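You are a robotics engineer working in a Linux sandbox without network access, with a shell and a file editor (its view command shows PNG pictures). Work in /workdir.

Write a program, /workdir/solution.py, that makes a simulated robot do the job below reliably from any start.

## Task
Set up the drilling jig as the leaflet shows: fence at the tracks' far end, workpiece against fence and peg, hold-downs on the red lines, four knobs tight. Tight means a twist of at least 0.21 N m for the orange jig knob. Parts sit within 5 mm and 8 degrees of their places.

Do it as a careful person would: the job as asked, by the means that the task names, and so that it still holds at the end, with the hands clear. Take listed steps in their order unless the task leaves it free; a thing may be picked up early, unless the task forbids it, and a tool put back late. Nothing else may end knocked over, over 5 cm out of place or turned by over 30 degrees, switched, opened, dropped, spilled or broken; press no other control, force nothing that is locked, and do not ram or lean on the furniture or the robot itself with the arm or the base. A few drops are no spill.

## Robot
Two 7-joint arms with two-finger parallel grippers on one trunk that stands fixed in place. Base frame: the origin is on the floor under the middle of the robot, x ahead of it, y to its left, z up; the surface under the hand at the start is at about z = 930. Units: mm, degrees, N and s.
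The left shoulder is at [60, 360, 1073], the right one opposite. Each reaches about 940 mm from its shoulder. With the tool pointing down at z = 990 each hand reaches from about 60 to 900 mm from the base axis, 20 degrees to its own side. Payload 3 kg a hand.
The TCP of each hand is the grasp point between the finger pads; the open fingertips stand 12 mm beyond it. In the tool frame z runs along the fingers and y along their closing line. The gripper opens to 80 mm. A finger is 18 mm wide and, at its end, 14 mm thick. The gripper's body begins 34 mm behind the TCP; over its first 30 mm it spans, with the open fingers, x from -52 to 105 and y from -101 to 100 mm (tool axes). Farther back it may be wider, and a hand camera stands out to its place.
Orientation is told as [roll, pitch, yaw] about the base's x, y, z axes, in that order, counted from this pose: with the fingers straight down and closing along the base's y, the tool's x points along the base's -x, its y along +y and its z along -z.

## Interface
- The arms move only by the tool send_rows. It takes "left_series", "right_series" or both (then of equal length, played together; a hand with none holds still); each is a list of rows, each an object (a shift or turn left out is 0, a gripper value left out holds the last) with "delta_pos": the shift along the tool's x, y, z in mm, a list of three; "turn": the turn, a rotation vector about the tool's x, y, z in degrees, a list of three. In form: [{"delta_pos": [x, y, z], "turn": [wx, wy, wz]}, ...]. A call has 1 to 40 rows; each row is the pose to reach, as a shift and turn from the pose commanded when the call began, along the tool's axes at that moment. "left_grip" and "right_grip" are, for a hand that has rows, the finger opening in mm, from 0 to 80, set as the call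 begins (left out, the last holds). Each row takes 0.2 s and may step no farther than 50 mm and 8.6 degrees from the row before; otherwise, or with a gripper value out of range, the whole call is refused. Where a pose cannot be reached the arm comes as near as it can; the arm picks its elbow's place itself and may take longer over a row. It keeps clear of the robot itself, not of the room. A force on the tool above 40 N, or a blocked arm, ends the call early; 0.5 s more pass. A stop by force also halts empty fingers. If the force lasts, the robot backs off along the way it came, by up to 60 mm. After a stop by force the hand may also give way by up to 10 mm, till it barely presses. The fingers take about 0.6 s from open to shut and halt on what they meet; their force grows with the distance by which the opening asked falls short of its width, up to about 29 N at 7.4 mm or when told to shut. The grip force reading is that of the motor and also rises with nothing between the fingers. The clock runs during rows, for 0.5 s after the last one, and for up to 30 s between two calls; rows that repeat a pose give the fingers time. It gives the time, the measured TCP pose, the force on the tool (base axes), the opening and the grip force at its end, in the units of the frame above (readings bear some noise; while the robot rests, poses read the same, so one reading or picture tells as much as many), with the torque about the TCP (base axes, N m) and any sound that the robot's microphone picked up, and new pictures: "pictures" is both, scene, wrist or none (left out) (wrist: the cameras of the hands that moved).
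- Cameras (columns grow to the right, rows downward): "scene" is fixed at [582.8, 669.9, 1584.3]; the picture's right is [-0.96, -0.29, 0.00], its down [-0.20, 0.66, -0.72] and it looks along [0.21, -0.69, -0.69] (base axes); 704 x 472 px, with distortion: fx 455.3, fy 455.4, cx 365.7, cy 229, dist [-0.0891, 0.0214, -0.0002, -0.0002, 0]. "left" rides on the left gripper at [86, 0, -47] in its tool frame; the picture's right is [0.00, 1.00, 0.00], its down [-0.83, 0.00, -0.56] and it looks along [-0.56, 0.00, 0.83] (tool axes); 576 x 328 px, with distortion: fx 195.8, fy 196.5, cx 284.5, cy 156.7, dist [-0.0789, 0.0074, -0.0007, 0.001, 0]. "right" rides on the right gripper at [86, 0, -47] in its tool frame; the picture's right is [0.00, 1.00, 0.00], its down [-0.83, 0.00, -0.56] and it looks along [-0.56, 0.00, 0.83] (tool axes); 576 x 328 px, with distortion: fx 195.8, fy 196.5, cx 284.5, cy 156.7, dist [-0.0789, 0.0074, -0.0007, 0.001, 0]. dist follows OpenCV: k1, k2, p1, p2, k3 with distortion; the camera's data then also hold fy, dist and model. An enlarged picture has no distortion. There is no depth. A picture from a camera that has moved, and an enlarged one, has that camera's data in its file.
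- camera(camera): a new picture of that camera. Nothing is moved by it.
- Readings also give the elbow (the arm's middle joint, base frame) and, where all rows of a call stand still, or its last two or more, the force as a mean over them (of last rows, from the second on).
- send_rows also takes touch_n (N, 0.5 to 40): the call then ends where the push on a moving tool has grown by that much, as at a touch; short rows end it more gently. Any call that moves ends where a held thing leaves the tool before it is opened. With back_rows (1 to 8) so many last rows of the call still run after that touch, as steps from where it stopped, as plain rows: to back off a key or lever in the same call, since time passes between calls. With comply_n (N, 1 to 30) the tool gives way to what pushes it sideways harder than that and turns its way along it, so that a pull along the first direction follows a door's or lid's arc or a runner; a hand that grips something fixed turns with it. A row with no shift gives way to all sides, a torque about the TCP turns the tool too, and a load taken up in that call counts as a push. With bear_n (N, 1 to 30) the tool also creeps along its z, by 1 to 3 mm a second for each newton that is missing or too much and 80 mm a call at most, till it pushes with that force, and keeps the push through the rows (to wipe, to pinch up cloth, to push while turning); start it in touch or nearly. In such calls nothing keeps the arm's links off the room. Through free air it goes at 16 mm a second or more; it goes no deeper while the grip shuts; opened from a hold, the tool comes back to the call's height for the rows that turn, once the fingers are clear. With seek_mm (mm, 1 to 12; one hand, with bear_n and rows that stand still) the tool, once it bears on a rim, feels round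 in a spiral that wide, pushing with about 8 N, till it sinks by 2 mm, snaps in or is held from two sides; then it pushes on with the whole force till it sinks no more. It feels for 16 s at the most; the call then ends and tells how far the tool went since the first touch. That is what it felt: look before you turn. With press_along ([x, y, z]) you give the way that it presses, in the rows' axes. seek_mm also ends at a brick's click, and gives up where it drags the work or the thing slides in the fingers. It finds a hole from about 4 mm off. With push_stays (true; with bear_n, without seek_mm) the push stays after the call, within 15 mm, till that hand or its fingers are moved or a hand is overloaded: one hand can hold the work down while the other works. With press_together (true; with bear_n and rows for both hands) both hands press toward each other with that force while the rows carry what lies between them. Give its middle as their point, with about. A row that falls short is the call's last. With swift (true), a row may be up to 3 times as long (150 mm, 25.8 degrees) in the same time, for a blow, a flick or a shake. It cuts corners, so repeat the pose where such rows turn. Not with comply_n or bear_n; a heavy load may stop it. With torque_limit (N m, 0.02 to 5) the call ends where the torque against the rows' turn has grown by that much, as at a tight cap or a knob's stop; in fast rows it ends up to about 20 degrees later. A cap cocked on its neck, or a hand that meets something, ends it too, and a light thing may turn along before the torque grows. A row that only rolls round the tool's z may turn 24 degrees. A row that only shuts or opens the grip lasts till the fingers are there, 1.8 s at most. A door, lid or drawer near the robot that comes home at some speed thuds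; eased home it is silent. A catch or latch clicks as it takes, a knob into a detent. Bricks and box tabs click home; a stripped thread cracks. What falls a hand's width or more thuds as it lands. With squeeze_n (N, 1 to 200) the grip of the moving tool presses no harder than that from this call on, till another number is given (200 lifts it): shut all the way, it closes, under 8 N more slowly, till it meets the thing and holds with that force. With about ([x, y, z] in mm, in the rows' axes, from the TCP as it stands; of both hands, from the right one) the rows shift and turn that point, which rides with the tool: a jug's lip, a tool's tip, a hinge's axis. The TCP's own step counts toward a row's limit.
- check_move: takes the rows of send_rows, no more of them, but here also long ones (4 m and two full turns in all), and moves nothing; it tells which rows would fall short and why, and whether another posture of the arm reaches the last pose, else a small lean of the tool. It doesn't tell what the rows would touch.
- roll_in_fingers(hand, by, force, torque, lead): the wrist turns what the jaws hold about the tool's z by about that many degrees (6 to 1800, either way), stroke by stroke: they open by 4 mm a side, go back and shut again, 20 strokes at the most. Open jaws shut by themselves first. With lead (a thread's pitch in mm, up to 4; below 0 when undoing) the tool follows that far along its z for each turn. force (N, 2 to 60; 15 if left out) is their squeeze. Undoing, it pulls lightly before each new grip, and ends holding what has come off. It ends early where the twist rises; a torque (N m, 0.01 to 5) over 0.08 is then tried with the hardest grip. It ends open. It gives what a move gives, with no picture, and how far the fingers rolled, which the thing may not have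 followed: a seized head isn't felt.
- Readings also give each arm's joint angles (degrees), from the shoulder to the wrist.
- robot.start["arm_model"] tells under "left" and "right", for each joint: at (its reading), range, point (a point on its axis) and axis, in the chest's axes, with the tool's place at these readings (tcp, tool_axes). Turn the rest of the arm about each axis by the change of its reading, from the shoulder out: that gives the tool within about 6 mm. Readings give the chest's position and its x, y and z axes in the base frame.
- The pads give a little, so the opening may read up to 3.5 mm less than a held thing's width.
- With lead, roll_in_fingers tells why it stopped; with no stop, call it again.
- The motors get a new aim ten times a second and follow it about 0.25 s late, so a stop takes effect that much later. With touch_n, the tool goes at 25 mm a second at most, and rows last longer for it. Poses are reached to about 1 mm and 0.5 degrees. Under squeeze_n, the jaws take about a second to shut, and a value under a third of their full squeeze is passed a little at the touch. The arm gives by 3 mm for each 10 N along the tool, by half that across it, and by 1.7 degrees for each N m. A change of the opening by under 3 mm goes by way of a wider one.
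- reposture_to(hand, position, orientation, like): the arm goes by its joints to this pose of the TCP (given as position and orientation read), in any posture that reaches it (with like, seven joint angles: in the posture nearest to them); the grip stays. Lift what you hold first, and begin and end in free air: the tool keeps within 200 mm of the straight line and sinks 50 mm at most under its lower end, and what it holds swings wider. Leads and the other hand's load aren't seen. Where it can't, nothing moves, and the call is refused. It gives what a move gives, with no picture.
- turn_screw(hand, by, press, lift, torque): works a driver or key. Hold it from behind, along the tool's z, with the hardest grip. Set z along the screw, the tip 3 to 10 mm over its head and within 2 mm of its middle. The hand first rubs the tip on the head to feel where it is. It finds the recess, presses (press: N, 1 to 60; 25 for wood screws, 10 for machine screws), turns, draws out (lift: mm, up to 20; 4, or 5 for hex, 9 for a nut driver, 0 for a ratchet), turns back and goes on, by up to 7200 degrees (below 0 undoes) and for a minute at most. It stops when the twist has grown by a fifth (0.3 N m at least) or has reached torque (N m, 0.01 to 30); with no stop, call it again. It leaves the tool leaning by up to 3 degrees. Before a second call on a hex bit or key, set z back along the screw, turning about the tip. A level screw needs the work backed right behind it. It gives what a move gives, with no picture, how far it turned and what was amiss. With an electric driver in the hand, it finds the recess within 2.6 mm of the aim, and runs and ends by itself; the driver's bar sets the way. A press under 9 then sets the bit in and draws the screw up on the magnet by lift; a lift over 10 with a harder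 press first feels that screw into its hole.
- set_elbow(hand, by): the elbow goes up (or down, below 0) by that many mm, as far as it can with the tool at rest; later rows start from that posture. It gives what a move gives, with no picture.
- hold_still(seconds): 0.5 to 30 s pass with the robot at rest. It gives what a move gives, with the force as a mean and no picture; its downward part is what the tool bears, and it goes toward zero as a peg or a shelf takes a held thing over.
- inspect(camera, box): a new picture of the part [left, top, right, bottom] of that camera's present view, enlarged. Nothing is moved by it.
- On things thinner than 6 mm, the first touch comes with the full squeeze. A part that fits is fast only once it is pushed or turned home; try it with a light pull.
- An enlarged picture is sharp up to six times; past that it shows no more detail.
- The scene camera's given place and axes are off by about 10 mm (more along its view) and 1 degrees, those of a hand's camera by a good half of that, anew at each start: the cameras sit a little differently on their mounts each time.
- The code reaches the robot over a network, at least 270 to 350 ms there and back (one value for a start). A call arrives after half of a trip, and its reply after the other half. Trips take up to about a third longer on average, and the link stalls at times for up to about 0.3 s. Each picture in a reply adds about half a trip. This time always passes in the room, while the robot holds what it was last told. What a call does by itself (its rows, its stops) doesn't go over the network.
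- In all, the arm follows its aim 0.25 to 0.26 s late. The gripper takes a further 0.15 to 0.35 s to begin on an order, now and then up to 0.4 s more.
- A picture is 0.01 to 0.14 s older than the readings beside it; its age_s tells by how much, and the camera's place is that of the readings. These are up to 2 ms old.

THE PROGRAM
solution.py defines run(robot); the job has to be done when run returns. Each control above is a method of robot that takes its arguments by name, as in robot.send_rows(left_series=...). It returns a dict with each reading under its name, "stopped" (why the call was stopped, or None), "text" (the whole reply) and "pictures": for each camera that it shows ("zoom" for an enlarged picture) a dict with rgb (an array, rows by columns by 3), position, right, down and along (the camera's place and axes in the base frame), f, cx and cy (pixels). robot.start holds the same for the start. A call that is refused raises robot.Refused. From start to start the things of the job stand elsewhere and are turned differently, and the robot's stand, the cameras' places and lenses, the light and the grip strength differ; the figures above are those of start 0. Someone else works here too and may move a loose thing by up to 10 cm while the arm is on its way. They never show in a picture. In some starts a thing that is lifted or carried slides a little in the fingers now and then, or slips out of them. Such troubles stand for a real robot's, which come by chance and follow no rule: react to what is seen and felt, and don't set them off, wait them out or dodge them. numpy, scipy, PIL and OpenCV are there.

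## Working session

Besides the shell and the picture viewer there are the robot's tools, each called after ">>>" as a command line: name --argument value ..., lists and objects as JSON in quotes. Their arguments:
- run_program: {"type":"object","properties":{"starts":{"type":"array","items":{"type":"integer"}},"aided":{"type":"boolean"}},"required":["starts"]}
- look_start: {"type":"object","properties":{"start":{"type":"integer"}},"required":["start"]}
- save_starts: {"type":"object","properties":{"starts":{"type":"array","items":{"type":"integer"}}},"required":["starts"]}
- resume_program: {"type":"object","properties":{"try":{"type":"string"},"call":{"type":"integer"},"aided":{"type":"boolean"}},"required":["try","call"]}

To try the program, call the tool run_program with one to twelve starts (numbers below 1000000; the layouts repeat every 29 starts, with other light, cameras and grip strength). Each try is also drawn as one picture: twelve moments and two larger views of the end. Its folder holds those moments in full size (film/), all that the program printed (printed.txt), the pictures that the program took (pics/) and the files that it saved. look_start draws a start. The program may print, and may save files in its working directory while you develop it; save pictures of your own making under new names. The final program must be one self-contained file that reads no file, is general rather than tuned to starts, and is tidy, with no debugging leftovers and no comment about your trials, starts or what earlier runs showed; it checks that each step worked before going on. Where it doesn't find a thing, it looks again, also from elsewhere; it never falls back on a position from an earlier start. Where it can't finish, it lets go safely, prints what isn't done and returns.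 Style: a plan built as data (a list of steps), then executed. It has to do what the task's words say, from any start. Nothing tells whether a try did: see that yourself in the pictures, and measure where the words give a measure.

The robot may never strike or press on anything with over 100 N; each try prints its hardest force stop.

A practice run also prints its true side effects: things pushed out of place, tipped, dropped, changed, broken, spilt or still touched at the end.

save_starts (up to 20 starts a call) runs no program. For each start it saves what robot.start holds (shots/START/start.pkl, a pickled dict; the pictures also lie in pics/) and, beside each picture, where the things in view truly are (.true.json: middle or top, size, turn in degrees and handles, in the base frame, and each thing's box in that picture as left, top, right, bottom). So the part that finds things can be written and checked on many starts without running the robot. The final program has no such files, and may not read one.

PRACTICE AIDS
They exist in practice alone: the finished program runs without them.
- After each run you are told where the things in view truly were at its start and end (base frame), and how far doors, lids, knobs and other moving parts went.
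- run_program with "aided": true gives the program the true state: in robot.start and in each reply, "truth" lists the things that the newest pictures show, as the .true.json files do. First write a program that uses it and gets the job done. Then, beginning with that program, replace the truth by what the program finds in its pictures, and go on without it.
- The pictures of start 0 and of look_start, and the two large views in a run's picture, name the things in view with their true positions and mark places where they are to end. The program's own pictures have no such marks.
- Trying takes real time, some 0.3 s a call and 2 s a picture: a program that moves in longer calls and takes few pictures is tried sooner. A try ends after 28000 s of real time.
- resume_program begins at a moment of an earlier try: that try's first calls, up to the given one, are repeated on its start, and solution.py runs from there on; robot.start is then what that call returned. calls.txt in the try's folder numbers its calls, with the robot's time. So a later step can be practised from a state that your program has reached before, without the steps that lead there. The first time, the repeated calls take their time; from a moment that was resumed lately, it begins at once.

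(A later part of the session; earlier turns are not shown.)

```bash
cd /workdir && cat src/f_cell.py src/g_plan.py
```

```text
# ---------------------------------------------------------------- knowing where things are

# Hand places in the table's frame for the left hand, mirrored for the right: x, y, z, twist, lean.
CALIBRATION_STATIONS = [((-110, -70, 112, 0, 0, 0), [(30, -100, 0), (-80, -100, 0), (-80, 100, 0)]),
                        ((-90, 130, 112, 0, 0, 0), [(30, 100, 0), (-80, 100, 0)]),
                        ((-30, 150, 110, -95, 0, 0), [(50, 90, 0), (-80, 100, 0)]),
                        ((40, 10, 122, -185, 22, 0), [(50, 90, 0), (50, -100, 0)])]
SURVEY_STATIONS = [[(-1, (40, 30, 140, -180, 25, 0)), (-1, (60, 290, 150, -180, 25, 0)), (-1, (-130, 290, 150, -180, 25, 0)),
                    (1, (-190, 30, 150, -180, 25, 0)), (1, (-130, 290, 150, -180, 25, 0)), (1, (60, 290, 150, -180, 25, 0))],
                   [(side, (x, y, 125, -165, 25, 0)) for side in (1, -1)
                    for x, y in ((90, 90), (90, 220), (60, 400), (-60, 450), (-60, 240), (-190, 430), (-200, 170), (-70, 60))]]


@dataclass(eq=False)
class Thing:
    kind: str
    pose: np.ndarray
    views: list     # pictures that show it where it lies
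    score: float

    @property
    def shape(self):
        return KINDS[self.kind].shape

    @property
    def middle(self):
        return apply(self.pose, self.shape.middle[None])[0]


class Cell:
    """The two hands and what is known of the table and the parts."""

    def __init__(self, robot):
        self.hands = {1: Hand(robot, 'left', 1), -1: Hand(robot, 'right', -1)}
        self.table = shift(730, 0, 930 - BENCH)
        self.refusal, self.calibrated, self.table_drawn = robot.Refused, False, False
        self.base = self.board = self.last_lost = self.last_grip = None
        self.failed_grips = []
        self.things, self.fitted = [], {}       # fitted: the thing in the jig for each step's name
        self.anchor_board()

    def anchor_board(self):
        self.board = (board_shape(), self.table)
        self.base = Ground(self.table[2, 3] + BENCH, [self.board, *bounds(self.table)]).grown(0)

    def loose(self, *kinds):
        return [thing for thing in self.things if thing.kind in kinds and thing not in self.fitted.values()]

    def missing(self, kind):
        return KINDS[kind].count - sum(thing.kind == kind for thing in self.things)

    def on_table(self, thing, apron=0):
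        """Whether a thing lies on the table, or up to apron mm in front of it."""
        x, y, _ = apply(inverse(self.table), thing.middle[None])[0]
        return -120 - apron < x < 120 and abs(y) < 150 + apron / 5

    def forget(self, thing):
        self.last_lost = thing.middle
        self.things = [other for other in self.things if other is not thing]
        self.fitted = {name: other for name, other in self.fitted.items() if other is not thing}

    def parts(self, without=None):
        """Shapes and poses of the things that are not in a hand."""
        away = [without, *(hand.load for hand in self.hands.values())]
        return [(thing.shape, thing.pose) for thing in self.things if thing not in away]

    def pieces(self, without=None, near=None):
        """The table and the parts, or only those near a point."""
        parts = self.parts(without)
        if near is not None:
            parts = [(shape, pose) for shape, pose in parts
                     if np.linalg.norm(apply(pose, shape.edges[::9, 0]) - near, axis=1).min() < 130]
        return [(TABLE, self.table), *parts]

    def ground(self, without=None):
        return Ground(self.base, self.pieces(without))

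    def wariness(self, hand, tools):
        """What tool poses cost for being like grips that went wrong in this step, or by the same hand."""
        costs = np.zeros(tools.shape[:-2])
        for tool in (tool for failed, tool in self.failed_grips if failed is hand):
            apart = np.linalg.norm(apply(tools, FINGERS[::12]) - apply(tool, FINGERS[::12]), axis=-1).mean(-1)
            costs += 3 + 8 * np.exp(-(apart / 12) ** 2)
        return costs

    def park(self, hand):
        if not hand.parked:
            hand.travel(self.ground(), hand.rest)

    def go(self, hand, goal, gap=None):
        """Bring a hand to a pose, the other one out of the way first."""
        self.park(self.hands[-hand.side])
        hand.travel(self.ground(), goal, gap)

    def visit(self, side, station):
        hand = self.hands[side]
        self.go(hand, hand.within_reach(self.table @ tool_pose(np.multiply(station, (1, side, 1, side, 1, side)))), WIDE_OPEN)
        return hand

    # ---- the table

    def move_table(self, pose):
        """Note a new pose of the table, and of what is on it."""
        for thing in self.fitted.values():
            thing.pose, thing.views = pose @ inverse(self.table) @ thing.pose, []
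        self.table = pose

    def find_table(self):
        """Search for the table, the first time from where the hands are."""
        poses = [self.table @ turn(yaw * Z) for yaw in span(24, 4)]
        stations = [None] * (not self.calibrated) + [(-190, 40, 155, 0, 0, 0), (-60, 120, 155, -180, 25, 0)]
        for station, side in itertools.product(stations, self.hands):
            view = (self.visit(side, station) if station else self.hands[side]).look()
            spread = (30, 30, .01, .01, .01, 5) if self.calibrated else (30, 30, 20, 1, 1, 5)
            fits = [fit([view], TABLE, pose, spread, (12, 8, 6, 4, 3, 2))
                    for _, pose in search(view, TABLE, poses, grid(span(160, 6), span(200, 6), [0]), 6)[:2]]
            pose, score = max(fits, key=lambda result: result[1], default=(None, 0))
            if score > FOUND / (1 + .4 * len(self.fitted) ** .3):
                return self.move_table(shift(*pose[:2, 3], self.table[2, 3]) @ turn(heading(pose[:, 0]) * Z))
        raise Trouble('the table is not in sight')

    def calibrate_cameras(self):
        """Find the table, feel how high it is, and look at it from several sides with each hand."""
        self.find_table()
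        self.anchor_board()
        self.table[2, 3] = self.feel_table(self.hands[1])
        views = []
        for side, hand in self.hands.items():
            wide, close, hues = [], [], []
            for station, marks in CALIBRATION_STATIONS:
                wide.append(self.visit(side, station).look())
                pixels = wide[-1].project(apply(self.table, grid(span(80, 20), span(60, 20), [0])))[0]
                hues.append(sample(wide[-1].colour, pixels[wide[-1].shows(pixels)])[:, 1:])
                close += [hand.look(point, 110) for point in apply(self.table, np.array(marks) * (1, side, 1))]
            hand.cast = np.median(np.concatenate(hues), 0)
            self.table, scores = calibrate(wide + close, calibrate_roughly(wide, self.table), (5, 4, 3, 2, 1.2))
            if np.median(scores) < FOUND:
                raise Trouble(f"the {hand.name} camera's pictures of the table do not agree")
            views += close
        self.table, _ = calibrate(views, self.table, (2, 1.2, 1, 1))
        self.anchor_board()
        self.calibrated = True

    def feel_table(self, hand):
        over = self.table @ tool_pose((-50, 0, 22, 0, 0, 0))
        self.go(hand, over, 0)
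        if not hand.slide(shift(-25 * Z) @ over, 1, touch_n=3):
            raise Trouble('the table is not where it was seen')
        return hand.at[2, 3] - 12.3

    def refit_table(self, view):
        """The table stands free, so it is measured again before it is relied on.

        Few of its edges cross the tracks, so the fit is begun at several places along them.
        """
        fits = []
        for along in span(10, 5):
            pose, score = fit([view], TABLE, self.table @ shift(along * X), (2, 2, .01, .01, .01, .5),
                              (6, 4, 3, 2, 1.2, 1, 1), self.parts())
            fits.append((score - .002 * distance(pose, self.table)[0], pose))
        score, pose = max(fits, key=lambda result: result[0])
        if score < FOUND / 2:
            raise Trouble('the table is not where it was')
        self.move_table(pose)

    # ---- the parts

    def survey(self, kinds=KINDS, near=None):
        """Look round the bench for parts, first near a point; where some are still missing, again from closer."""
        for thorough, stations in enumerate(SURVEY_STATIONS):
            if near is not None:
                x, y, _ = apply(inverse(self.table), near[None])[0]
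                stations = sorted(stations, key=lambda s: np.hypot(s[1][0] + 40 - x, s[0] * s[1][1] - y))
            for side, station in stations:
                if not any(self.missing(kind) for kind in kinds) and (thorough or near is not None or not kinds):
                    return
                self.scan(self.visit(side, station), kinds)

    def scan(self, hand, kinds):
        """Enlarge each patch of a part's colour that isn't known yet, and try the part's outline on it."""
        wide, eye = hand.look(), place_of(hand.at @ hand.mount)
        for kind in (kind for kind in KINDS if kind in kinds):
            size, ground = KINDS[kind].size, self.ground()
            places = blobs(wide, kind, [(MARKINGS, self.table), (wide.gripper, wide.tool), *self.parts()], ground)
            places = [place for place in places if unit(eye - place)[2] > .64 and on_bench(apply(inverse(self.table), place[None])[0])]
            for place in places[:self.missing(kind) + 2]:
                if any(shape.depth(apply(inverse(pose), place[None]))[0] > -3 for shape, pose in self.parts()):
                    continue
                view = hand.look(place, size + 40)
                pose, score = locate(kind, [view], place, 10 + size / 5, ground, self.pieces(near=place))
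                if score > FOUND:
                    self.enter(Thing(kind, pose, [view], score * view.outline(KINDS[kind].shape, pose).share))

    def enter(self, new):
        """Add a thing; of two in one place, and of too many, the worst seen one goes."""
        self.things.append(new)
        rivals = [thing for thing in self.loose(*KINDS)
                  if np.linalg.norm(thing.middle - new.middle) < 10 + (thing.kind == new.kind) * KINDS[new.kind].size / 8]
        if len(rivals) > 1 or self.missing(new.kind) < 0:
            self.forget(min(rivals if len(rivals) > 1 else self.loose(new.kind), key=lambda thing: thing.score))

    def vantage(self, hand, ground, point, range_, near):
        """The cost and the tool pose of a good look at a point, with little turning from the pose near."""
        tools = []
        for twist, lean in grid(span(180, 30), (0, 15, 30)):
            tool = turn((hand.settings(near)[3] + twist) * Z) @ DOWN @ turn(lean * Y)
            tools.append(hand.within_reach(shift(point - place_of(tool @ hand.mount @ shift(range_ * Z))) @ tool))
        lifts = np.maximum(12 - hand.headroom(ground, np.array(tools), WIDE_OPEN), 0)
        tools = np.array([shift(lift * Z) @ tool for lift, tool in zip(lifts, tools)])
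        cameras = tools @ hand.mount
        sights = place_of(cameras) - point
        slant, aside = (np.degrees(np.arccos(np.clip(dot(unit(sights), axis), -1, 1))) for axis in (Z, -cameras[:, :3, 2]))
        blocked = (ground.above(point + sights[:, None] * np.linspace(.1, .6, 26)[:, None], 2) < 0).any(1)
        turns = np.array([abs(hand.settings(tool)[3] - hand.settings(near)[3]) for tool in tools])
        costs = hand.strain(shift(-Z) @ tools) + turns / 40 + 15 * blocked + np.linalg.norm(sights, axis=1) / 15
        costs += (slant / 28) ** 3 + np.maximum(12 - slant, 0) / 4 + (aside / 20) ** 2 + 1000 * (tools[:, 2, 3] > CEILING)
        return costs.min(), tools[costs.argmin()]

    def view_of(self, point, size, thing=None, hand=None, near=None):
        """Go and take an enlarged picture of a point, with the named hand if it can."""
        ground, options = self.ground(thing), []
        for each in self.hands.values():
            cost, tool = self.vantage(each, ground, point, max(140, size * .55), each.aim if near is None else near)
            options.append((cost + 4 * each.parked - 20 * (each is hand), tool, each))
        _, tool, hand = min(options, key=lambda option: option[0])
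        self.go(hand, hand.within_reach(tool), WIDE_OPEN)
        return hand.look(point, size)

    def relocate(self, thing, hand=None, near=None):
        """Measure a loose thing from nearby, and again if it has moved; if it is gone, forget it and look round."""
        kind, size = thing.kind, KINDS[thing.kind].size
        for _ in range(3):
            before = thing.middle
            view = self.view_of(before, size + 30, thing, hand, near)
            place = (before, 8 + size / 10, self.ground(thing), self.pieces(thing, before))
            pose, score = locate(kind, [view], *place)
            if score < FOUND:
                self.forget(thing)
                self.scan(view.hand, [kind])
                return False
            if thing.views:
                joint, agreed = locate(kind, [view, thing.views[0]], *place)
                pose = joint if agreed > .8 * score else pose
            if kind == 'fence':
                pose = self.find_ends(view, pose, place[3])
            thing.pose, thing.views, thing.score = pose, [view], score
            if np.linalg.norm(thing.middle - before) < 8:
                break
            thing.views = []
        return True

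    def find_ends(self, view, pose, others):
        """The fence's long edges don't tell where it lies along them; its ends and holes do."""
        shape = KINDS['fence'].shape
        _, pose = search(view, shape, [pose], np.outer(span(120, 3), pose[:3, 1]), 3, others)[0]
        ends = [view.hand.look(point, 100) for point in apply(pose, grid([0], (-105, 105), [25]))]
        return fit(ends, shape, pose, RESTING, (4, 3, 2, 1.2, .8, .7), others)[0]

    def confirm(self, thing, hand):
        """A last look from just above a thing, before the fingers go down."""
        view, others = hand.look(thing.middle, KINDS[thing.kind].size + 15), self.pieces(thing, thing.middle)
        (pose, _), (_, score) = (fit(views, thing.shape, thing.pose, RESTING / (3, 3, 1, 1, 1, 3), (4, 3, 2, 1.2, .8, .7), others)
                                 for views in ([view, *thing.views], [view]))
        if score < .7 * FOUND:
            raise Trouble(f'the {thing.kind} has been moved')
        thing.pose = pose @ turn(-difference(thing.pose, pose)[5] * (thing.kind == 'peg') * Z)

    def measure(self, thing, reach=12):
        """Measure a thing in the jig, and the table with it, from a second side if need be; False if it isn't there."""
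        top = apply(thing.pose, thing.shape.corners)[:, 2].max()
        point, near = np.r_[thing.middle[:2], max(top - 10, thing.middle[2])], None
        for _ in range(2):
            view = self.view_of(point, KINDS[thing.kind].size + reach, thing, near=near)
            self.refit_table(view.hand.look(point, 220))
            others = self.pieces(thing, point)
            poses = [turn(yaw * Z, place_of(thing.pose)) @ thing.pose for yaw in span(30, 10)]
            starts = search(view, thing.shape, poses, grid(span(reach, 1.5), span(6, 1.5), [0]), 1.5, others)
            fits = [fit([view], thing.shape, pose, RESTING / (2, 2, 1, 1, 1, 2), (3, 2, 1.2, .8, .7, .7), others)
                    for pose in (thing.pose, *(pose for _, pose in starts[:2]))]
            pose, score = max(fits, key=lambda result: result[1])
            thing.score = score * coloured(view, thing.kind, pose)
            if thing.score > FOUND:
                thing.pose, thing.views = pose, [view]
                return True
            near = turn(150 * Z, place_of(view.tool)) @ view.tool
        return False

    def check_load(self, hand):
        """Look at how the thing sits in the fingers. It counts as slid or swung only if that fits clearly better."""
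        thing, pose = hand.load, hand.at @ hand.held
        closing, frame = hand.at[:3, 1], hand.at.copy()
        frame[:3, 2] = unit(pose[:3, 2] - closing * (pose[:3, 2] @ closing) + .01 * frame[:3, 2])
        frame[:3, 0] = np.cross(closing, frame[:3, 2])
        view = hand.look(apply(pose, thing.shape.middle[None])[0], KINDS[thing.kind].size + 25)
        spin, reaches = 10 if thing.kind == 'bolt' else .1, (6, 4, 3, 2, 1.2, .8, .7, .7)
        firm, score = fit([view], thing.shape, pose, (.15, .15, .15, .15, .3, spin), reaches[3:], frame=frame)
        options = [(score, firm if thing.kind == 'bolt' else pose)]
        for swing, play, doubt in [(0, .5, .2)] + [(swing, 3, .23) for swing in (0, 4, -4, 10, -10)]:
            start = turn(swing * closing, place_of(frame)) @ pose
            slid, score = fit([view], thing.shape, start, (4, .3, 4, .3, play, spin), reaches, frame=frame)
            options.append((score - doubt, slid))
        hand.held = inverse(hand.at) @ max(options, key=lambda option: option[0])[1]


# ---------------------------------------------------------------- choosing grips

PLAY, LEAST_PLAY = 12, 7    # how much wider than a part the fingers open
HOVER = 30                  # how high over a grip the hand waits
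REGRIP = 12                 # what it costs to set a part down for a new grip
# Where on the pad a part is pinched (tool x, z), and what that costs.
MIDDLE, END, CORNERS = [(0, 3, 0)], [(0, 7, 1.5)], [(5, 8.5, 4), (-5, 8.5, 4)]


def pinches(points, closings, width, spots, cost=0., final=True):
    """Rows of tool pose, width, cost and fitness for the jig, for every pitch about each closing line."""
    rows = []
    for point, closing in itertools.product(points, closings):
        across = X if closing[2] else np.cross(closing, Z)
        frame = shift(point)
        frame[:3, :3] = np.c_[across, closing, np.cross(across, closing)]
        rows += [(frame @ turn(pitch * Y) @ shift(-x, 0, -z), width, cost + extra, final)
                 for pitch in range(0, 360, 10) for x, z, extra in spots]
    return rows


def spokes(step, first=0):
    return [turn(angle * Z)[:3, 0] for angle in range(first, 360, step)]


class Handling:
    """How a kind of part can be held, and how it can rest between two grips."""

    def __init__(self, kind, rests, rows, steepest=1):
        self.shape, self.rests = KINDS[kind].shape, [turn(np.array(rest, float)) for rest in rests]
        rows = [row for row in rows if row[0][2, 2] <= steepest and self.clears(*row[:2])]
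        self.tools, self.widths, self.costs, self.final = map(np.array, zip(*rows))

    def clears(self, tool, width):
        """Whether nothing but the pads would touch the part."""
        return (gripper_shape(width + 2).depth(apply(inverse(tool), self.shape.edges[:, 0])).max() < -.7
                and self.shape.depth(apply(tool, BODY)).max() < -4)

    def efforts(self, hands, ground, poses, rise=HOVER, play=LEAST_PLAY):
        """The cost of each grip with each hand, for the part at each pose and rise mm over it."""
        tools = np.array(poses)[:, None] @ self.tools
        return np.stack([np.maximum(hand.costs(ground, tools, self.widths + play), hand.strain(shift(rise * Z) @ tools))
                         for hand in hands], 1)

    def stages(self, table, ground):
        """Free places to rest a part on: the table's front, and its very edge, where the hand can lean farther."""
        poses, costs = [], []
        for rest, yaw, (inset, y, cost) in itertools.product(self.rests, range(0, 360, 30), ((35, 0, 0), (4, 40, 3), (4, -40, 3))):
            pose = turn(yaw * Z) @ rest
            low, high = (bound(apply(pose, self.shape.corners), 0) for bound in (np.min, np.max))
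            pose = table @ shift(TRACK_ENTRY + inset - low[0], y - (low[1] + high[1]) / 2, -low[2]) @ pose
            if ground.above(apply(pose, self.shape.edges[:, 0]), 6).min() > -1:
                poses.append(pose)
                costs.append(cost)
        return poses, np.array(costs)

    def lay_bys(self, board, ground, near):
        """Poses in which the part rests in the clear beside the table, at the spots nearest to a point."""
        reach = np.linalg.norm(self.shape.corners - self.shape.middle, axis=1).max()
        spots = apply(board, grid(range(-150, 70, 15), [y for y in range(-480, 481, 15) if abs(y) > 220], [0]))
        spots[:, 2] -= ground.above(spots)
        near_by = grid(span(reach + 20, 5), span(reach + 20, 5), [0])
        heights, ranges = ground.above(spots[:, None] + near_by), np.linalg.norm(near_by, axis=1)
        clear = (heights[:, ranges < reach].max(1) < 1) & (heights[:, ranges < reach + 20].min(1) > -1)
        spots = sorted(spots[clear], key=lambda spot: np.linalg.norm(spot - near))
        poses = [turn(yaw * Z) @ rest @ shift(-self.shape.middle) for rest in self.rests for yaw in range(0, 360, 30)]
        return [shift(spot - apply(pose, self.shape.corners)[:, 2].min() * Z) @ pose for spot in spots[:12:4] for pose in poses]


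@functools.cache
def handling(kind):
    if kind == 'peg':
        return Handling(kind, [0 * Z, 90 * Y], pinches([9 * Z, 36 * Z], spokes(30), 16, MIDDLE + END + CORNERS))
    if kind == 'bolt':
        return Handling(kind, [0 * Z, 98 * X, 101 * Y],
                        pinches([36 * Z], spokes(30), 7.8, MIDDLE) + pinches([29 * Z], spokes(30), 7.8, MIDDLE + END, .5)
                        + pinches([23 * Z], spokes(30), 7.8, END + CORNERS, 1), steepest=.2)
    if kind == 'knob':
        return Handling(kind, [0 * Z, 180 * X, 90 * Y],
                        pinches([15.5 * Z], spokes(60), 30.8, MIDDLE + END)
                        + pinches([12.5 * Z], spokes(60), 30.8, END + CORNERS, 1, False)
                        + pinches([12.5 * Z], spokes(60, 30), 34.7, MIDDLE + END + CORNERS, 2, False))
    if kind == 'hold':
        return Handling(kind, [16 * Y, -90 * Y, 90 * X, -90 * X],
                        [row for x in (-24, -10, 4, 18, 32) for row in pinches([(x, 0, 25.8)], (Y, -Y), 24, MIDDLE + END, abs(x) / 20)]
                        + pinches(grid((-24, 4, 32), [0], [28]), (Y, -Y), 24, END, 4)
                        + pinches(grid((0, 14, 28), [0], [25.8]), (Z, -Z), 11.9, MIDDLE + END + CORNERS, 1, False))
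    width, height, reach = dict(fence=(50, 22, 60), work=(56, 13, 40))[kind]
    return Handling(kind, [0 * Z], [row for y in span(reach, 10) for row in
                                    pinches([(0, y, height)], (X, -X), width, MIDDLE + END, (y / 25) ** 2)], steepest=-.7)


@dataclass
class Move:
    """One hand takes a thing with one grip and brings it to a goal, in the jig or on the way there."""
    cost: float
    hand: Hand
    grip: np.ndarray
    width: float
    start: np.ndarray
    goal: np.ndarray
    final: bool


def squared_up(thing):
    """The pose that a thing takes as the fingers close: a hold-down that leans sideways rights itself."""
    roll = (np.degrees(np.arctan2(*thing.pose[2, 1:3])) + 45) % 90 - 45
    if thing.kind != 'hold' or abs(roll) < 8 or abs(thing.pose[2, 0]) > .7:
        return thing.pose
    return thing.pose @ turn(-roll * X, about=(0, 0, 25.8))


def can_be_taken(cell, thing, ground, pose=None):
    pose = squared_up(thing) if pose is None else pose
    return np.isfinite(handling(thing.kind).efforts(cell.hands.values(), ground, [pose])).any()


def moves(cell, thing, seats, regrips):
    """First moves toward one of the seats, the cheapest whole way first.

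    seats gives, for the ground, the poses that would do and their efforts.
    """
    grips, hands, ground = handling(thing.kind), list(cell.hands.values()), cell.ground(thing)
    start = squared_up(thing)
    taking = grips.efforts(hands, ground, [start])[0] + grips.costs + [cell.wariness(hand, start @ grips.tools) for hand in hands]
    goals, ahead = seats(ground)
    count = len(goals)
    stages, extra = grips.stages(cell.table, ground) if regrips and (taking + ahead).min() > REGRIP + 2 else ([], [])
    if stages:
        resting = grips.efforts(hands, ground, stages)
        for _ in range(regrips):
            onward = (resting + grips.costs + ahead.min(0)).min((1, 2)) + REGRIP + extra
            ahead = np.r_[ahead[:count], resting + onward[:, None, None]]
    totals, options = taking + ahead.min(0), []
    for hand, grip in zip(*np.unravel_index(np.argsort(totals, axis=None)[:30], totals.shape)):
        goal = ahead[:, hand, grip].argmin()
        options.append(Move(totals[hand, grip], hands[hand], grips.tools[grip], grips.widths[grip], start,
                            [*goals, *stages][goal], goal < count))
    return [move for move in options if np.isfinite(move.cost)]


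def first_possible(cell, options):
    """The first of the moves that the robot itself finds plain going, else the cheapest."""
    if not options:
        raise Trouble('no hand gets at it')
    for move in options[:12]:
        cell.park(cell.hands[-move.hand.side])
        if move.hand.can_visit(move.start @ move.grip, move.goal @ move.grip):
            return move
    return options[0]
```

```bash
cd /workdir && cat src/h_skills.py src/j_run.py
```

```text
# ---------------------------------------------------------------- taking, setting down and pushing

# Where to try next if a part stands on a rim: along the pads, and along their closing line.
NUDGES = [(0, 0), (1.2, 0), (-1.2, 0), (0, 0), (0, 1.2), (0, -1.2), (2.4, 0), (-2.4, 0),
          (1.6, 1.6), (-1.6, -1.6), (1.6, -1.6), (-1.6, 1.6)]


def opening(ground, tool, width):
    """How far the fingers open round a part: less where there is little room."""
    gaps = width + np.linspace(PLAY, LEAST_PLAY, 4)
    return gaps[np.r_[np.isfinite(ground.crowding(np.array([tool] * 3), gaps[:3] + 2)), True].argmax()]


def close_on(hand, tool, width):
    """Lower the open fingers round something and shut them."""
    gap = hand.gap
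    if not hand.slide(tool, 4, touch_n=5):
        hand.settle(tool, 1)
    elif distance(hand.at, tool)[0] > 3.2:
        raise Trouble('the fingers met something on the way down')
    hand.set_fingers(0)
    if abs(hand.gap + 1 - width) > 3.2:
        hand.set_fingers(gap)
        raise Trouble('the fingers did not find the part')


def pick(cell, thing, move):
    hand, tool = cell.last_grip = move.hand, move.start @ move.grip
    cell.go(hand, shift(HOVER * Z) @ tool, opening(cell.ground(thing), tool, move.width))
    cell.confirm(thing, hand)
    close_on(hand, squared_up(thing) @ move.grip, move.width)
    x, _, z, _, pitch, _ = difference(hand.at, squared_up(thing) @ move.grip)
    hand.source = hand.at
    hand.load, hand.held = thing, shift(x, 0, z) @ turn(pitch * Y) @ inverse(move.grip)


def comes_up(hand, touch=9):
    """Lift the load a little; False if something holds it."""
    return not hand.slide(shift(6 * Z) @ hand.aim, 1.5, touch_n=touch)


def release(cell, hand):
    gap = opening(cell.ground(), hand.at, hand.gap + 1)
    hand.load.pose, hand.load.views = hand.at @ hand.held, []
    hand.load = None
    hand.set_fingers(gap)


def line_up(cell, hand, goal, nudge=(0, 0)):
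    """Bring the load to a pose in free air, allowing for how it now sits in the fingers."""
    above = shift(8 * Z) @ goal @ inverse(hand.held)
    if (distance(hand.aim, above) > (20, 12)).any():
        cell.go(hand, hand.within_reach(above))
    cell.check_load(hand)
    tool = goal @ inverse(hand.held)
    tool = shift(nudge[0] * np.cross(tool[:3, 1], Z) + nudge[1] * tool[:3, 1]) @ tool
    if not np.isfinite(cell.ground().crowding(tool[None], np.array([hand.gap]))[0] + hand.strain(shift(-5 * Z) @ tool)):
        raise Trouble(f'the {hand.load.kind} has slid too far in the fingers')
    if hand.slide(tool, 4, touch_n=8):
        raise Trouble(f'something is in the way of the {hand.load.kind}')
    hand.settle(tool)


def lower(hand, depth, touch):
    """Feel the load down by up to depth mm and a little more; gives how much of the depth is left."""
    start = hand.at[2, 3]
    hand.slide(shift(-(depth + 3) * Z) @ hand.aim, 1 if depth < 30 else 1.25, touch_n=touch)
    return hand.at[2, 3] - start + depth


def set_down(cell, hand, goal):
    line_up(cell, hand, shift(4 * Z) @ goal)
    lower(hand, 4, 2.5)
    release(cell, hand)


def put_back(cell, hand):
    """Set the load down where it was taken from; if it is held fast, let go of it."""
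    if comes_up(hand):
        tool = squared_up(hand.load) @ inverse(hand.held)
        if not np.isfinite(hand.costs(cell.ground(), tool[None], hand.gap + LEAST_PLAY)[0]):
            tool = hand.source
        cell.go(hand, hand.within_reach(shift(15 * Z) @ tool))
        lower(hand, 13, 2.5)
    release(cell, hand)


def take(cell, thing, seats, regrips, guess):
    """Look closely at a thing from where a guessed move would take it, then plan again and grip it; gives the move."""
    cell.last_grip = guess.hand, guess.start @ guess.grip
    if not cell.relocate(thing, *cell.last_grip):
        raise Trouble(f'the {thing.kind} is no longer where it lay')
    move = first_possible(cell, moves(cell, thing, seats, regrips))
    pick(cell, thing, move)
    return move


def set_aside(cell, thing):
    """Put a loose thing down in the clear beside the table; False if there is no way to."""
    grips = handling(thing.kind)
    poses = grips.lay_bys(cell.board[1], cell.ground(thing), thing.middle)

    def seats(ground):
        return poses, grips.efforts(cell.hands.values(), ground, poses) + lean_of(np.array(poses))[:, None, None] / 20

    for guess in moves(cell, thing, seats, 0)[:1] if poses else []:
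        move = take(cell, thing, seats, 0, guess)
        if not comes_up(move.hand):
            raise Trouble(f'the {thing.kind} does not come up')
        set_down(cell, move.hand, move.goal)
        return True
    return False


def slip_over(cell, hand, goal, rise, touch):
    """Lower the load into or over its place, feeling round if it stands on a rim."""
    for nudge in NUDGES:
        line_up(cell, hand, shift(rise * Z) @ goal, nudge)
        left = lower(hand, rise, touch)
        if left < 2.5:
            return
        hand.slide(shift((rise - left + 2) * Z) @ hand.aim, 4)
    raise Trouble(f'the {hand.load.kind} does not go down into its place')


def pusher(cell, thing, point, way, travel, twists=range(0, 360, 90)):
    """The hand and the pose in which its shut fingertips meet a thing over a point at its foot; None without room."""
    ground, aside, top = cell.ground(thing), np.cross(Z, way), apply(thing.pose, thing.shape.corners)[:, 2].max()
    tools, rises = [], []
    for twist, forward, sideways, rise in grid(twists, (0, 10, 20, 30, 40), span(30, 15), (2.6, 7, 12)):
        tool = turn(sideways * way - forward * aside) @ turn((heading(way) + twist) * Z) @ DOWN
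        tool[2, 3] = point[2] + rise - apply(tool, FINGERS)[:, 2].min()
        tips = apply(tool, FINGERS)
        tips = tips[tips[:, 2] < top]
        if len(tips):
            lead = tips[tips @ way > (tips @ way).max() - 1.5]
            tools.append(shift((point - lead.mean(0) + way / 2) * (1, 1, 0)) @ tool)
            rises.append(lead[:, 2].min() - point[2])
    tools, options = np.array(tools), []
    path = np.array([shift(along * way) @ tools for along in np.linspace(-9, travel + 2, 6)])
    for hand in cell.hands.values():
        costs = hand.costs(ground, path, 0).max(0) + hand.costs(cell.ground(), path[0], 0) / 4 + np.array(rises) / 3
        options.append((costs.min() + 2 * hand.parked, hand, tools[costs.argmin()]))
    cost, hand, tool = min(options, key=lambda option: option[0])
    return (hand, tool) if np.isfinite(cost) else None


def push(cell, thing, point, way, travel, to_stop=False, twists=range(0, 360, 90)):
    """Push a thing by travel mm, or a little farther to a stop; True if it was felt to stop."""
    hand, tool = pusher(cell, thing, point, way, travel, twists) or (None, None)
    if hand is None:
        raise Trouble(f'there is no room to push the {thing.kind}')
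    start = shift(-9 * way) @ tool
    cell.go(hand, hand.within_reach(shift(12 * Z) @ start), 0)
    if hand.slide(start, 3, touch_n=4):
        raise Trouble('the fingers met something on the way down')
    hand.settle(start, 1.2)
    stopped = (hand.slide(shift((travel - 4) * way) @ tool, 4, touch_n=8)
               or hand.slide(shift((travel + 3 * to_stop) * way) @ tool, .5, touch_n=3 if to_stop else 6))
    thing.pose, thing.views = shift(max((place_of(hand.at) - place_of(tool)) @ way, 0) * way) @ thing.pose, []
    hand.slide(shift(4 * (Z - way)) @ hand.aim, 3)
    return stopped


def make_room(cell, thing):
    """Push a thing that the fingers can't get round to where they can; False if there is no way."""
    ground = cell.ground(thing)
    points = apply(thing.pose, thing.shape.edges[:, 0])
    middle, along = points.mean(0), heading(np.linalg.svd((points - points.mean(0))[:, :2], full_matrices=False)[2][0])
    for travel, angle in grid((30, 45, 70, 100), (0, 180, 90, 270)):
        way, aside = turn((along + angle) * Z)[:3, :2].T
        free = ground.above(points + np.linspace(4, travel, 12)[:, None, None] * way, -1).min() > -2
        if free and can_be_taken(cell, thing, ground, shift(travel * way) @ thing.pose):
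            back = ((points - middle) @ way)[abs((points - middle) @ aside) < 10].min()
            point = np.r_[(middle + back * way)[:2], points[:, 2].min()]
            if pusher(cell, thing, point, way, travel):
                push(cell, thing, point, way, travel)
                return True
    return False


# ---------------------------------------------------------------- turning

def wind(hand, axis, degrees, step, lead=0, **options):
    """Turn the hand clockwise round an upright axis, sinking by lead mm a turn; True if a torque ended it."""
    angles = np.linspace(0, degrees, int(np.ceil(abs(degrees) / step)) + 1)
    poses = [shift(-lead * angle / 360 * Z) @ turn(-angle * Z, axis) @ hand.aim for angle in angles]
    return hand.follow(poses, swift=step > 8, **options)


class Strokes:
    """A hand on a knob. It turns the knob any distance by taking new grips within the stroke that the arm allows."""
    WIDTH = 30.8
    OPEN = WIDTH + PLAY

    def __init__(self, hand, knob, seat, tool, stroke, into):
        self.hand, self.knob, self.seat, self.stroke = hand, knob, seat, stroke
        self.start = heading(tool[:, 1]) + into
        angles = np.r_[0:-into:-15, -into:stroke - into + 1:15]
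        if not hand.can_follow([turn(-angle * Z, place_of(knob.pose)) @ tool for angle in angles]):
            raise Trouble(f'the {hand.name} hand cannot turn the knob from there')
        close_on(hand, tool, self.WIDTH)

    @property
    def angle(self):
        """How far into its stroke the hand is."""
        return (self.start - heading(self.hand.aim[:, 1]) + 45) % 360 - 45

    def turn(self, degrees, step=17, **options):
        """Turn the knob clockwise, step degrees a row; True if a torque ended it."""
        hand, knob, way = self.hand, self.knob, np.sign(degrees)
        while way * degrees > 1:
            spent = way * (self.stroke * (way > 0) - self.angle) < 5
            if spent:
                wind(hand, place_of(knob.pose), -way * self.stroke, 24, gap=self.OPEN)
            before, lead = self.angle, PITCH * (knob.pose[2, 3] > self.seat)
            stopped = wind(hand, place_of(knob.pose), np.clip(degrees, -before, self.stroke - before), step, lead,
                           gap=0 if spent else None, **options)
            turned = self.angle - before
            knob.pose = shift(-lead * turned / 360 * Z) @ knob.pose @ turn(-turned * Z)
            degrees -= turned
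            if hand.gap < self.WIDTH - 5:
                raise Trouble('the knob is not between the fingers')
            if stopped:
                return True
        return False

    def draw(self, offset):
        """Slide the knob, with its bolt and what that carries, as far as it goes freely."""
        before = place_of(self.hand.aim)
        self.hand.slide(shift(offset) @ self.hand.aim, .5, touch_n=4)
        self.knob.pose = shift((place_of(self.hand.aim) - before) * (1, 1, 0)) @ self.knob.pose


# ---------------------------------------------------------------- the plan

@dataclass
class Step:
    name: str
    job: type
    kind: str
    place: tuple        # the part's foot in the table's frame
    yaw: float = 0
    over: tuple = ()    # the bolts that it goes over
    against: str = ''


PLAN = [
    Step('parts behind the table', ClearJob, 'table', (0, 0, 0)),
    Step('stop peg', PegJob, 'peg', (*PEG_HOLE, -PEG_DEPTH)),
    Step('left fence bolt', BoltJob, 'bolt', (FAR_END, TRACK_Y, TRACK_FLOOR)),
    Step('right fence bolt', BoltJob, 'bolt', (FAR_END, -TRACK_Y, TRACK_FLOOR)),
    Step('table within reach', TableJob, 'table', (-50, 0, 0), against='stop peg'),
    Step('parts still behind the table', ClearJob, 'table', (0, 0, 0)),
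    Step('fence', FenceJob, 'fence', (FAR_END, 0, 0), over=('left fence bolt', 'right fence bolt')),
    Step('right fence knob', KnobJob, 'knob', (FAR_END, -TRACK_Y, CLAMP_HEIGHT), over=('right fence bolt',)),
    Step('left fence knob', KnobJob, 'knob', (FAR_END, TRACK_Y, CLAMP_HEIGHT), over=('left fence bolt',)),
    Step('table back in its place', TableJob, 'table', (0, 0, 0), against='stop peg'),
    Step('left clamp bolt', BoltJob, 'bolt', (RED_LINE, TRACK_Y, TRACK_FLOOR)),
    Step('right clamp bolt', BoltJob, 'bolt', (RED_LINE, -TRACK_Y, TRACK_FLOOR)),
    Step('workpiece', WorkJob, 'work', (32.5, .3, 0), against='fence'),
    Step('left hold-down', HoldDownJob, 'hold', (RED_LINE, TRACK_Y, 0), -90, over=('left clamp bolt',)),
    Step('right hold-down', HoldDownJob, 'hold', (RED_LINE, -TRACK_Y, 0), 90, over=('right clamp bolt',)),
    Step('right clamp knob', KnobJob, 'knob', (RED_LINE, -TRACK_Y, CLAMP_HEIGHT), over=('right clamp bolt',)),
    Step('left clamp knob', KnobJob, 'knob', (RED_LINE, TRACK_Y, CLAMP_HEIGHT), over=('left clamp bolt',))]
ATTEMPTS = 10


def empty_hands(cell):
    for hand in cell.hands.values():
        if hand.load and hand.gap > 3:
            try:
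                put_back(cell, hand)
            except Trouble as trouble:
                print(f'putting back: {trouble}')
        if hand.load:
            hand.load.pose = shift((place_of(hand.source) + place_of(hand.at)) / 2)
            cell.forget(hand.load)
            hand.load = None


def park(cell):
    for hand in cell.hands.values():
        hand.travel(cell.ground(), hand.rest)


def recover(cell, thorough):
    """Empty the hands and look for what has gone missing; if that didn't help, start the arms and the table afresh."""
    empty_hands(cell)
    if thorough:
        park(cell)
        for hand in cell.hands.values():
            hand.swing(cell.ground(), hand.rest)
        cell.find_table()
    cell.survey([kind for kind in KINDS if cell.missing(kind)], cell.last_lost)


def persist(cell, name, action):
    """Do something till it works."""
    cell.failed_grips.clear()
    for attempt in range(ATTEMPTS):
        cell.last_grip = None
        try:
            if attempt and cell.calibrated:
                recover(cell, attempt % 2 == 0)
            return action()
        except (Trouble, cell.refusal) as trouble:
            print(f'{name}: {trouble}')
            if cell.last_grip:
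                cell.failed_grips.append(cell.last_grip)
    raise Trouble(f'{name} failed {ATTEMPTS} times')


def run(robot):
    cell, undone = Cell(robot), list(PLAN)
    try:
        persist(cell, 'calibration', cell.calibrate_cameras)
        persist(cell, 'survey', cell.survey)
        while undone:
            persist(cell, undone[0].name, undone[0].job(cell, undone[0]).do)
            undone.pop(0)
    except Trouble as trouble:
        print(f'giving up: {trouble}')
    for tidy in (empty_hands, park):
        try:
            tidy(cell)
        except (Trouble, robot.Refused) as trouble:
            print(f'at the end: {trouble}')
    print('not done: ' + ', '.join(step.name for step in undone) if undone else 'the jig is set up')
```

```bash
cd /workdir && cat src/i_jobs.py
```

```text
# ---------------------------------------------------------------- the jobs

class Job:
    """How one kind of part goes into the jig: where to, how it is seated, and what finishes it."""
    rise = 0    # how high over its seat the part comes in
    touch = 4   # the push at which lowering stops

    def __init__(self, cell, step):
        self.cell, self.step = cell, step

    @property
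    def thing(self):
        return self.cell.fitted[self.step.name]

    @property
    def target(self):
        return self.cell.table @ shift(self.step.place) @ turn(self.step.yaw * Z)

    @property
    def way(self):
        """The direction of the tracks."""
        return self.cell.table[:3, 0]

    @property
    def error(self):
        """How far the part's foot is from its place, in the table's axes."""
        return place_of(inverse(self.cell.table) @ self.thing.pose) - self.step.place

    def do(self):
        if self.step.name not in self.cell.fitted and self.cell.missing(self.step.kind):
            self.look_in_place()
        if self.step.name not in self.cell.fitted:
            for thing in self.cell.loose(*set(KINDS) - {self.step.kind}):
                if self.cell.on_table(thing):
                    set_aside(self.cell, thing)
            self.aim()
            self.bring_in(*self.choose())
        self.finish()

    def look_in_place(self):
        """A part that can't be found may be in its place already."""
        self.cell.things.append(Thing(self.step.kind, self.target, [], 0))
        self.adopt(self.cell.things[-1])
        with contextlib.suppress(Trouble):
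            self.check()

    def aim(self):
        """Measure what the part goes onto."""
        for name in self.step.over:
            self.cell.measure(self.cell.fitted[name])
        if not self.step.over:
            self.cell.refit_table(self.cell.view_of(place_of(self.goals()[0]) * (1, 1, 0) + self.cell.table[2, 3] * Z, 200))

    def choose(self):
        """The loose part to bring in and the first move for it: one that is in the way, else the easiest."""
        def rank(thing):
            direct = moves(self.cell, thing, self.seats, 0)
            return not self.cell.on_table(thing, 85), direct[0].cost if direct else np.inf

        for _ in range(4):
            for thing in sorted(self.cell.loose(self.step.kind), key=rank):
                for move in moves(self.cell, thing, self.seats, 3)[:1]:
                    return thing, move
            if not any(self.free(thing) for thing in self.cell.loose(self.step.kind)):
                break
        raise Trouble(f'there is no {self.step.kind} that can be taken')

    def free(self, thing):
        """Make room round a thing, or else at its goal; False if there is nothing to be done."""
        cell, place = self.cell, place_of(self.goals()[0])
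        if not can_be_taken(cell, thing, cell.ground(thing)):
            if not cell.relocate(thing) or can_be_taken(cell, thing, cell.ground(thing)) or make_room(cell, thing):
                return True
            place = thing.middle
        spans = {other: np.linalg.norm(other.middle - place) for other in cell.loose(*KINDS) if other is not thing}
        return any(set_aside(cell, other) for other in sorted(spans, key=spans.get) if spans[other] < 140)

    def bring_in(self, thing, move):
        """Take a part and seat it in the jig, with new grips on the way where needed."""
        cell = self.cell
        for _ in range(6):
            move = take(cell, thing, self.seats, 3, move)
            if not comes_up(move.hand):
                release(cell, move.hand)
                if np.linalg.norm((place_of(thing.pose) - place_of(self.target))[:2]) > 6:
                    raise Trouble(f'the {thing.kind} does not come up')
                return self.adopt(thing)
            if move.final:
                return self.put_in(thing, move)
            set_down(cell, move.hand, move.goal)
            move = next(iter(moves(cell, thing, self.seats, 3)), move)
        raise Trouble(f'the {thing.kind} does not come to lie as needed')

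    def put_in(self, thing, move):
        """Seat the load and let go. If it slips out right there, it may have fallen into place."""
        hand = move.hand
        try:
            self.seat(hand, move.goal)
        except Trouble:
            if hand.gap > 3 or np.linalg.norm(place_of(hand.at @ hand.held) - place_of(move.goal)) > self.rise + 30:
                raise
        release(self.cell, hand)
        self.adopt(thing)

    def adopt(self, thing):
        """Count a thing as in the jig, where it stands upright and at its place's height."""
        x, y, z = place_of(thing.pose)
        thing.pose = shift(x, y, self.seat_height(z)) @ turn(heading(thing.pose[:, 0]) * Z)
        self.cell.fitted[self.step.name] = thing

    def seat_height(self, felt):
        return self.target[2, 3]

    def check(self):
        if not self.cell.measure(self.thing):
            self.cell.forget(self.thing)
            raise Trouble('it is not where it was put')

    def over_bolts(self):
        """The target, moved to where its bolts really stand."""
        tips = np.array([place_of(self.cell.fitted[name].pose) for name in self.step.over])
        yaw = (heading(tips[-1] - tips[0]) - heading(self.target[:, 1]) + 90) % 180 - 90 if len(tips) > 1 else 0
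        return shift((tips.mean(0) - place_of(self.target)) * (1, 1, 0)) @ self.target @ turn(yaw * Z)

    def goals(self):
        return [self.over_bolts() @ turn(yaw * Z) for yaw in (0, 180)]

    def efforts(self, ground, poses):
        grips = handling(self.step.kind)
        return np.where(grips.final, grips.efforts(self.cell.hands.values(), ground, poses, self.rise), np.inf)

    def seats(self, ground):
        return self.goals(), self.efforts(ground, self.goals())

    def seat(self, hand, goal):
        """Slip the part over its bolts, and take them along the tracks if they stand off their places."""
        slip_over(self.cell, hand, goal, self.rise, self.touch)
        ahead = (place_of(self.target) - place_of(hand.at @ hand.held)) @ self.way
        if self.step.over and abs(ahead) > 1.5:
            hand.slide(shift(ahead * self.way) @ hand.aim, .5, touch_n=4)

    def finish(self):
        self.check()
        askew = (heading(self.thing.pose[:, 0]) - heading(self.target[:, 0]) + 90) % 180 - 90
        if np.linalg.norm(self.error[:2]) > 3.5 or (abs(askew) > 5 and self.step.over):
            self.cell.fitted.pop(self.step.name)
            raise Trouble('it sits off its place')


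class PegJob(Job):
    rise, touch = PEG_DEPTH + 3, 6

    def goals(self):
        ends = np.eye(4), turn(180 * X, about=KINDS['peg'].shape.middle)
        return [self.target @ turn(yaw * Z) @ end for yaw in range(0, 360, 30) for end in ends]


class BoltJob(Job):
    """The head is fed into the track's open end, let go, and pushed along."""
    rise = 10
    OUTSIDE, INSIDE = TRACK_ENTRY - BOLT_HEAD - 5, -90

    def goals(self):
        entry = self.cell.table @ shift(self.OUTSIDE, self.step.place[1], TRACK_FLOOR + 2.5)
        return [entry @ turn(yaw * Z) for yaw in (0, 180)]

    def seats(self, ground):
        goals = self.goals()
        inside = [shift((self.INSIDE - self.OUTSIDE) * self.way - 2.5 * Z) @ goal for goal in goals]
        blocked = ground.above(apply(goals[0], KINDS['bolt'].shape.corners), 2).min() < 1
        return goals, np.maximum(self.efforts(ground, goals), self.efforts(ground, inside)) + (np.inf if blocked else 0)

    def seat(self, hand, goal):
        for nudge in (0, 0, 1.2, -1.2, 2.4, -2.4):
            line_up(self.cell, hand, shift(nudge * np.cross(Z, self.way)) @ goal)
            outside = hand.aim
            hand.slide(shift((self.INSIDE - self.OUTSIDE) * self.way) @ outside, 1.5, touch_n=6)
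            if (place_of(hand.at) - place_of(outside)) @ self.way > 2 * BOLT_HEAD + 3:
                lower(hand, 2.5, 2)
                return
            hand.slide(outside, 3)
        raise Trouble('the bolt does not enter the track')

    def check(self):
        """Measure the bolt; if it isn't where it should be, look along the whole track."""
        if self.cell.measure(self.thing):
            return
        for x in range(-90, int(self.step.place[0]) + 30, 60):
            self.thing.pose = self.cell.table @ shift(x, *self.step.place[1:])
            if self.cell.measure(self.thing, 33):
                return
        self.cell.forget(self.thing)
        raise Trouble('it is not in the track')

    def finish(self):
        for _ in range(5):
            self.check()
            ahead = -self.error[0]
            if abs(ahead) < 1.5:
                return
            way = np.sign(ahead) * self.way
            point = place_of(self.thing.pose) - 3.9 * way - TRACK_FLOOR * Z
            push(self.cell, self.thing, point, way, abs(ahead), self.step.place[0] == FAR_END, (0, 180))
        raise Trouble('the bolt does not slide to its place')


class FenceJob(Job):
    rise, touch = BOLT_LENGTH + TRACK_FLOOR + 4, 2.5


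class WorkJob(Job):
    """Set down with room for the fingers, then pushed against the fence and the peg."""
    rise = 4
    HALF = np.array([28, 65])

    def goals(self):
        return [self.target @ shift(-34, -3, 0) @ turn(yaw * Z) for yaw in (0, 180)]

    def finish(self):
        way, aside = self.target[:3, :2].T
        felt = set()    # the stops that it was felt to meet, where a wider gap in the picture is let pass
        for _ in range(7):
            self.check()
            corners = apply(inverse(self.target) @ self.thing.pose, self.thing.shape.corners)
            fence = apply(inverse(self.target), place_of(self.cell.fitted[self.step.against].pose)[None])[0, 0] - 25
            (x, y, _), low = corners.mean(0), corners.min(0)
            to_peg = -self.HALF[1] - low[1]
            if to_peg < -2.5 + ('peg' not in felt):
                felt.clear()
                self.push((x, y + self.HALF[1]), -aside, 3 - to_peg, False)
            elif fence - 2 * self.HALF[0] - low[0] > (3 if 'fence' in felt else 1):
                felt |= {'fence'} if self.push((x - self.HALF[0], y), way, fence - self.HALF[0] - x) else set()
            elif to_peg > (2 if 'peg' in felt else .6):
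                felt = {'peg'} if self.push((x + 6, low[1]), aside, to_peg) else set()
            else:
                return
        raise Trouble('the workpiece does not lie against fence and peg')

    def push(self, point, way, travel, to_stop=True):
        return push(self.cell, self.thing, apply(self.target, np.array([(*point, 0)]))[0], way, travel, to_stop)


class HoldDownJob(Job):
    rise = BOLT_LENGTH + TRACK_FLOOR - 20 + 4

    def goals(self):
        return [self.over_bolts()]


class KnobJob(Job):
    """Started on its bolt by the hand that brings it, then turned down stroke by stroke."""
    rise = 10
    THREAD = BOLT_LENGTH + TRACK_FLOOR - CLAMP_HEIGHT   # how far the bolt stands out
    TIGHT = .45                                         # N m while turning; about half of that stays
    STROKES = {240: 0, 180: 1, 120: 3, 60: 9}           # degrees, and what the slower turning costs
    is_down = False

    def goals(self):
        return [self.over_bolts() @ turn(-yaw * Z) for yaw in range(0, 360, 15)]

    def turning(self, efforts, stroke):
        """The efforts of turning clockwise by stroke degrees from each goal."""
        return np.max([np.roll(efforts, -k, 0) for k in range(stroke // 15 + 1)], 0)

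    def seats(self, ground):
        return self.goals(), self.turning(self.efforts(ground, self.goals()), 90)

    def seat_height(self, felt):
        return self.target[2, 3] + np.clip(felt - self.target[2, 3], 0, self.THREAD)

    def seat(self, hand, goal):
        """Set the knob on the bolt's tip, turn it, and pull to feel that the thread has taken."""
        self.is_down = False
        for nudge in NUDGES:
            line_up(self.cell, hand, shift(self.rise * Z) @ goal, nudge)
            lower(hand, 4, 2.5)
            wind(hand, place_of(hand.at @ hand.held), 90, 8, PITCH)
            low = hand.aim
            if not comes_up(hand, 3.5):
                hand.slide(low, 2)
                return
        raise Trouble('the knob does not take on the thread')

    def best_stroke(self):
        """The hand, its pose on the knob, the stroke's length, and how far into the stroke that pose lies."""
        cell, grips, hands = self.cell, handling('knob'), list(self.cell.hands.values())
        seated = shift((self.target[2, 3] - self.thing.pose[2, 3]) * Z) @ self.thing.pose
        efforts = grips.efforts(hands, cell.ground(self.thing), [seated @ turn(-yaw * Z) for yaw in range(0, 360, 15)], 12, PLAY)
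        efforts += np.where(grips.final, grips.costs, np.inf)
        options = list(itertools.product(self.STROKES, range(0, 60, 15)))
        costs = np.array([self.turning(efforts, stroke)[-into // 15] + self.STROKES[stroke] for stroke, into in options])
        costs += [cell.wariness(hand, self.thing.pose @ grips.tools) for hand in hands]
        if not np.isfinite(costs.min()):
            raise Trouble('there is no room to turn the knob')
        option, hand, grip = np.unravel_index(costs.argmin(), costs.shape)
        return hands[hand], self.thing.pose @ grips.tools[grip], *options[option]

    def finish(self):
        """Turn the knob down; if it has wandered along the track meanwhile, ease it and bring it back; then tighten it."""
        for allowed in (1.5, 1.5, 2, 3, 4.5):
            self.check()
            ahead = -self.error[0]
            hand, tool, stroke, into = self.best_stroke()
            self.cell.last_grip = hand, tool
            self.cell.go(hand, hand.within_reach(shift(HOVER * Z) @ tool), Strokes.OPEN)
            strokes = Strokes(hand, self.thing, self.target[2, 3], tool, stroke, into)
            try:
                if self.is_down and abs(ahead) < allowed:
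                    return self.tighten(strokes)
                if self.is_down:
                    strokes.turn(-75)
                if abs(ahead) > 1:
                    strokes.draw(ahead * self.way)
                self.turn_down(strokes)
            finally:
                hand.set_fingers(Strokes.OPEN)
        raise Trouble('the knob does not stay in its place')

    def turn_down(self, strokes):
        """Turn till the knob resists, which it must do at its seat and not before."""
        self.is_down = False
        if not strokes.turn(2700, torque_limit=.15):
            self.cell.forget(self.thing)
            raise Trouble('the knob is not on its thread')
        if self.error[2] > 3:
            raise Trouble('the knob is stiff before it is down')
        self.thing.pose = shift(-self.error[2] * Z) @ self.thing.pose
        self.is_down = True

    def tighten(self, strokes):
        """Turn on in small steps till the twist is high enough, or so high that the knob's lobes spread the fingers."""
        hand, twists, gaps = strokes.hand, [], []
        for _ in range(20):
            strokes.turn(6, 3)
            twists.append(hand.moment[2])
            gaps.append(hand.gap)
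            if len(twists) > 2 and np.mean(twists[-3:]) > self.TIGHT * (.6 if hand.gap > min(gaps) + .7 else 1):
                return
        self.is_down = False
        raise Trouble('the knob does not get tight')


class ClearJob(Job):
    """What lies behind the table is fetched before the fence and its knobs would shut it in."""

    def do(self):
        cell = self.cell
        row = [step.job(cell, step) for step in PLAN if step.place[0] == FAR_END]
        built = [(KINDS[job.step.kind].shape, job.target) for job in row]
        for thing in cell.loose('bolt', 'knob', 'hold'):
            if not can_be_taken(cell, thing, Ground(cell.base, [(TABLE, cell.table), *built])):
                set_aside(cell, thing)


class TableJob(Job):
    """Where the fence's place is out of reach, the table is drawn nearer by its peg, and put back later."""
    GIVE = 7    # how far the arm and the peg give before the table slides

    def is_needed(self):
        if any(self.step.place):
            fence = FenceJob(self.cell, next(step for step in PLAN if step.kind == 'fence'))
            self.cell.table_drawn |= not np.isfinite(fence.seats(self.cell.ground())[1]).any()
        return self.cell.table_drawn

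    def do(self):
        cell, peg = self.cell, self.cell.fitted[self.step.against]
        wanted = apply(cell.board[1], np.array([(*PEG_HOLE, 0)]) + self.step.place)[0]
        for _ in range(4 * self.is_needed()):
            cell.measure(peg)
            peg.pose = shift(place_of(peg.pose)) @ turn(heading(self.way) * Z)
            offset = (wanted - place_of(peg.pose)) * (1, 1, 0)
            if np.linalg.norm(offset) < self.GIVE:
                return
            goal = shift(offset) @ peg.pose
            strains = np.array([[hand.strain(goal @ handling('peg').tools) for hand in cell.hands.values()]])
            move = first_possible(cell, moves(cell, peg, lambda ground: ([goal], strains), 0))
            hand = move.hand
            pick(cell, peg, move)
            hand.load = None
            try:
                hand.slide(shift(offset + self.GIVE * unit(offset)) @ hand.aim, 3, touch_n=34)
            finally:
                hand.set_fingers(move.width + PLAY)
                cell.move_table(shift((place_of(hand.at) - place_of(hand.source)) * (1, 1, 0)) @ cell.table)
            cell.find_table()
```

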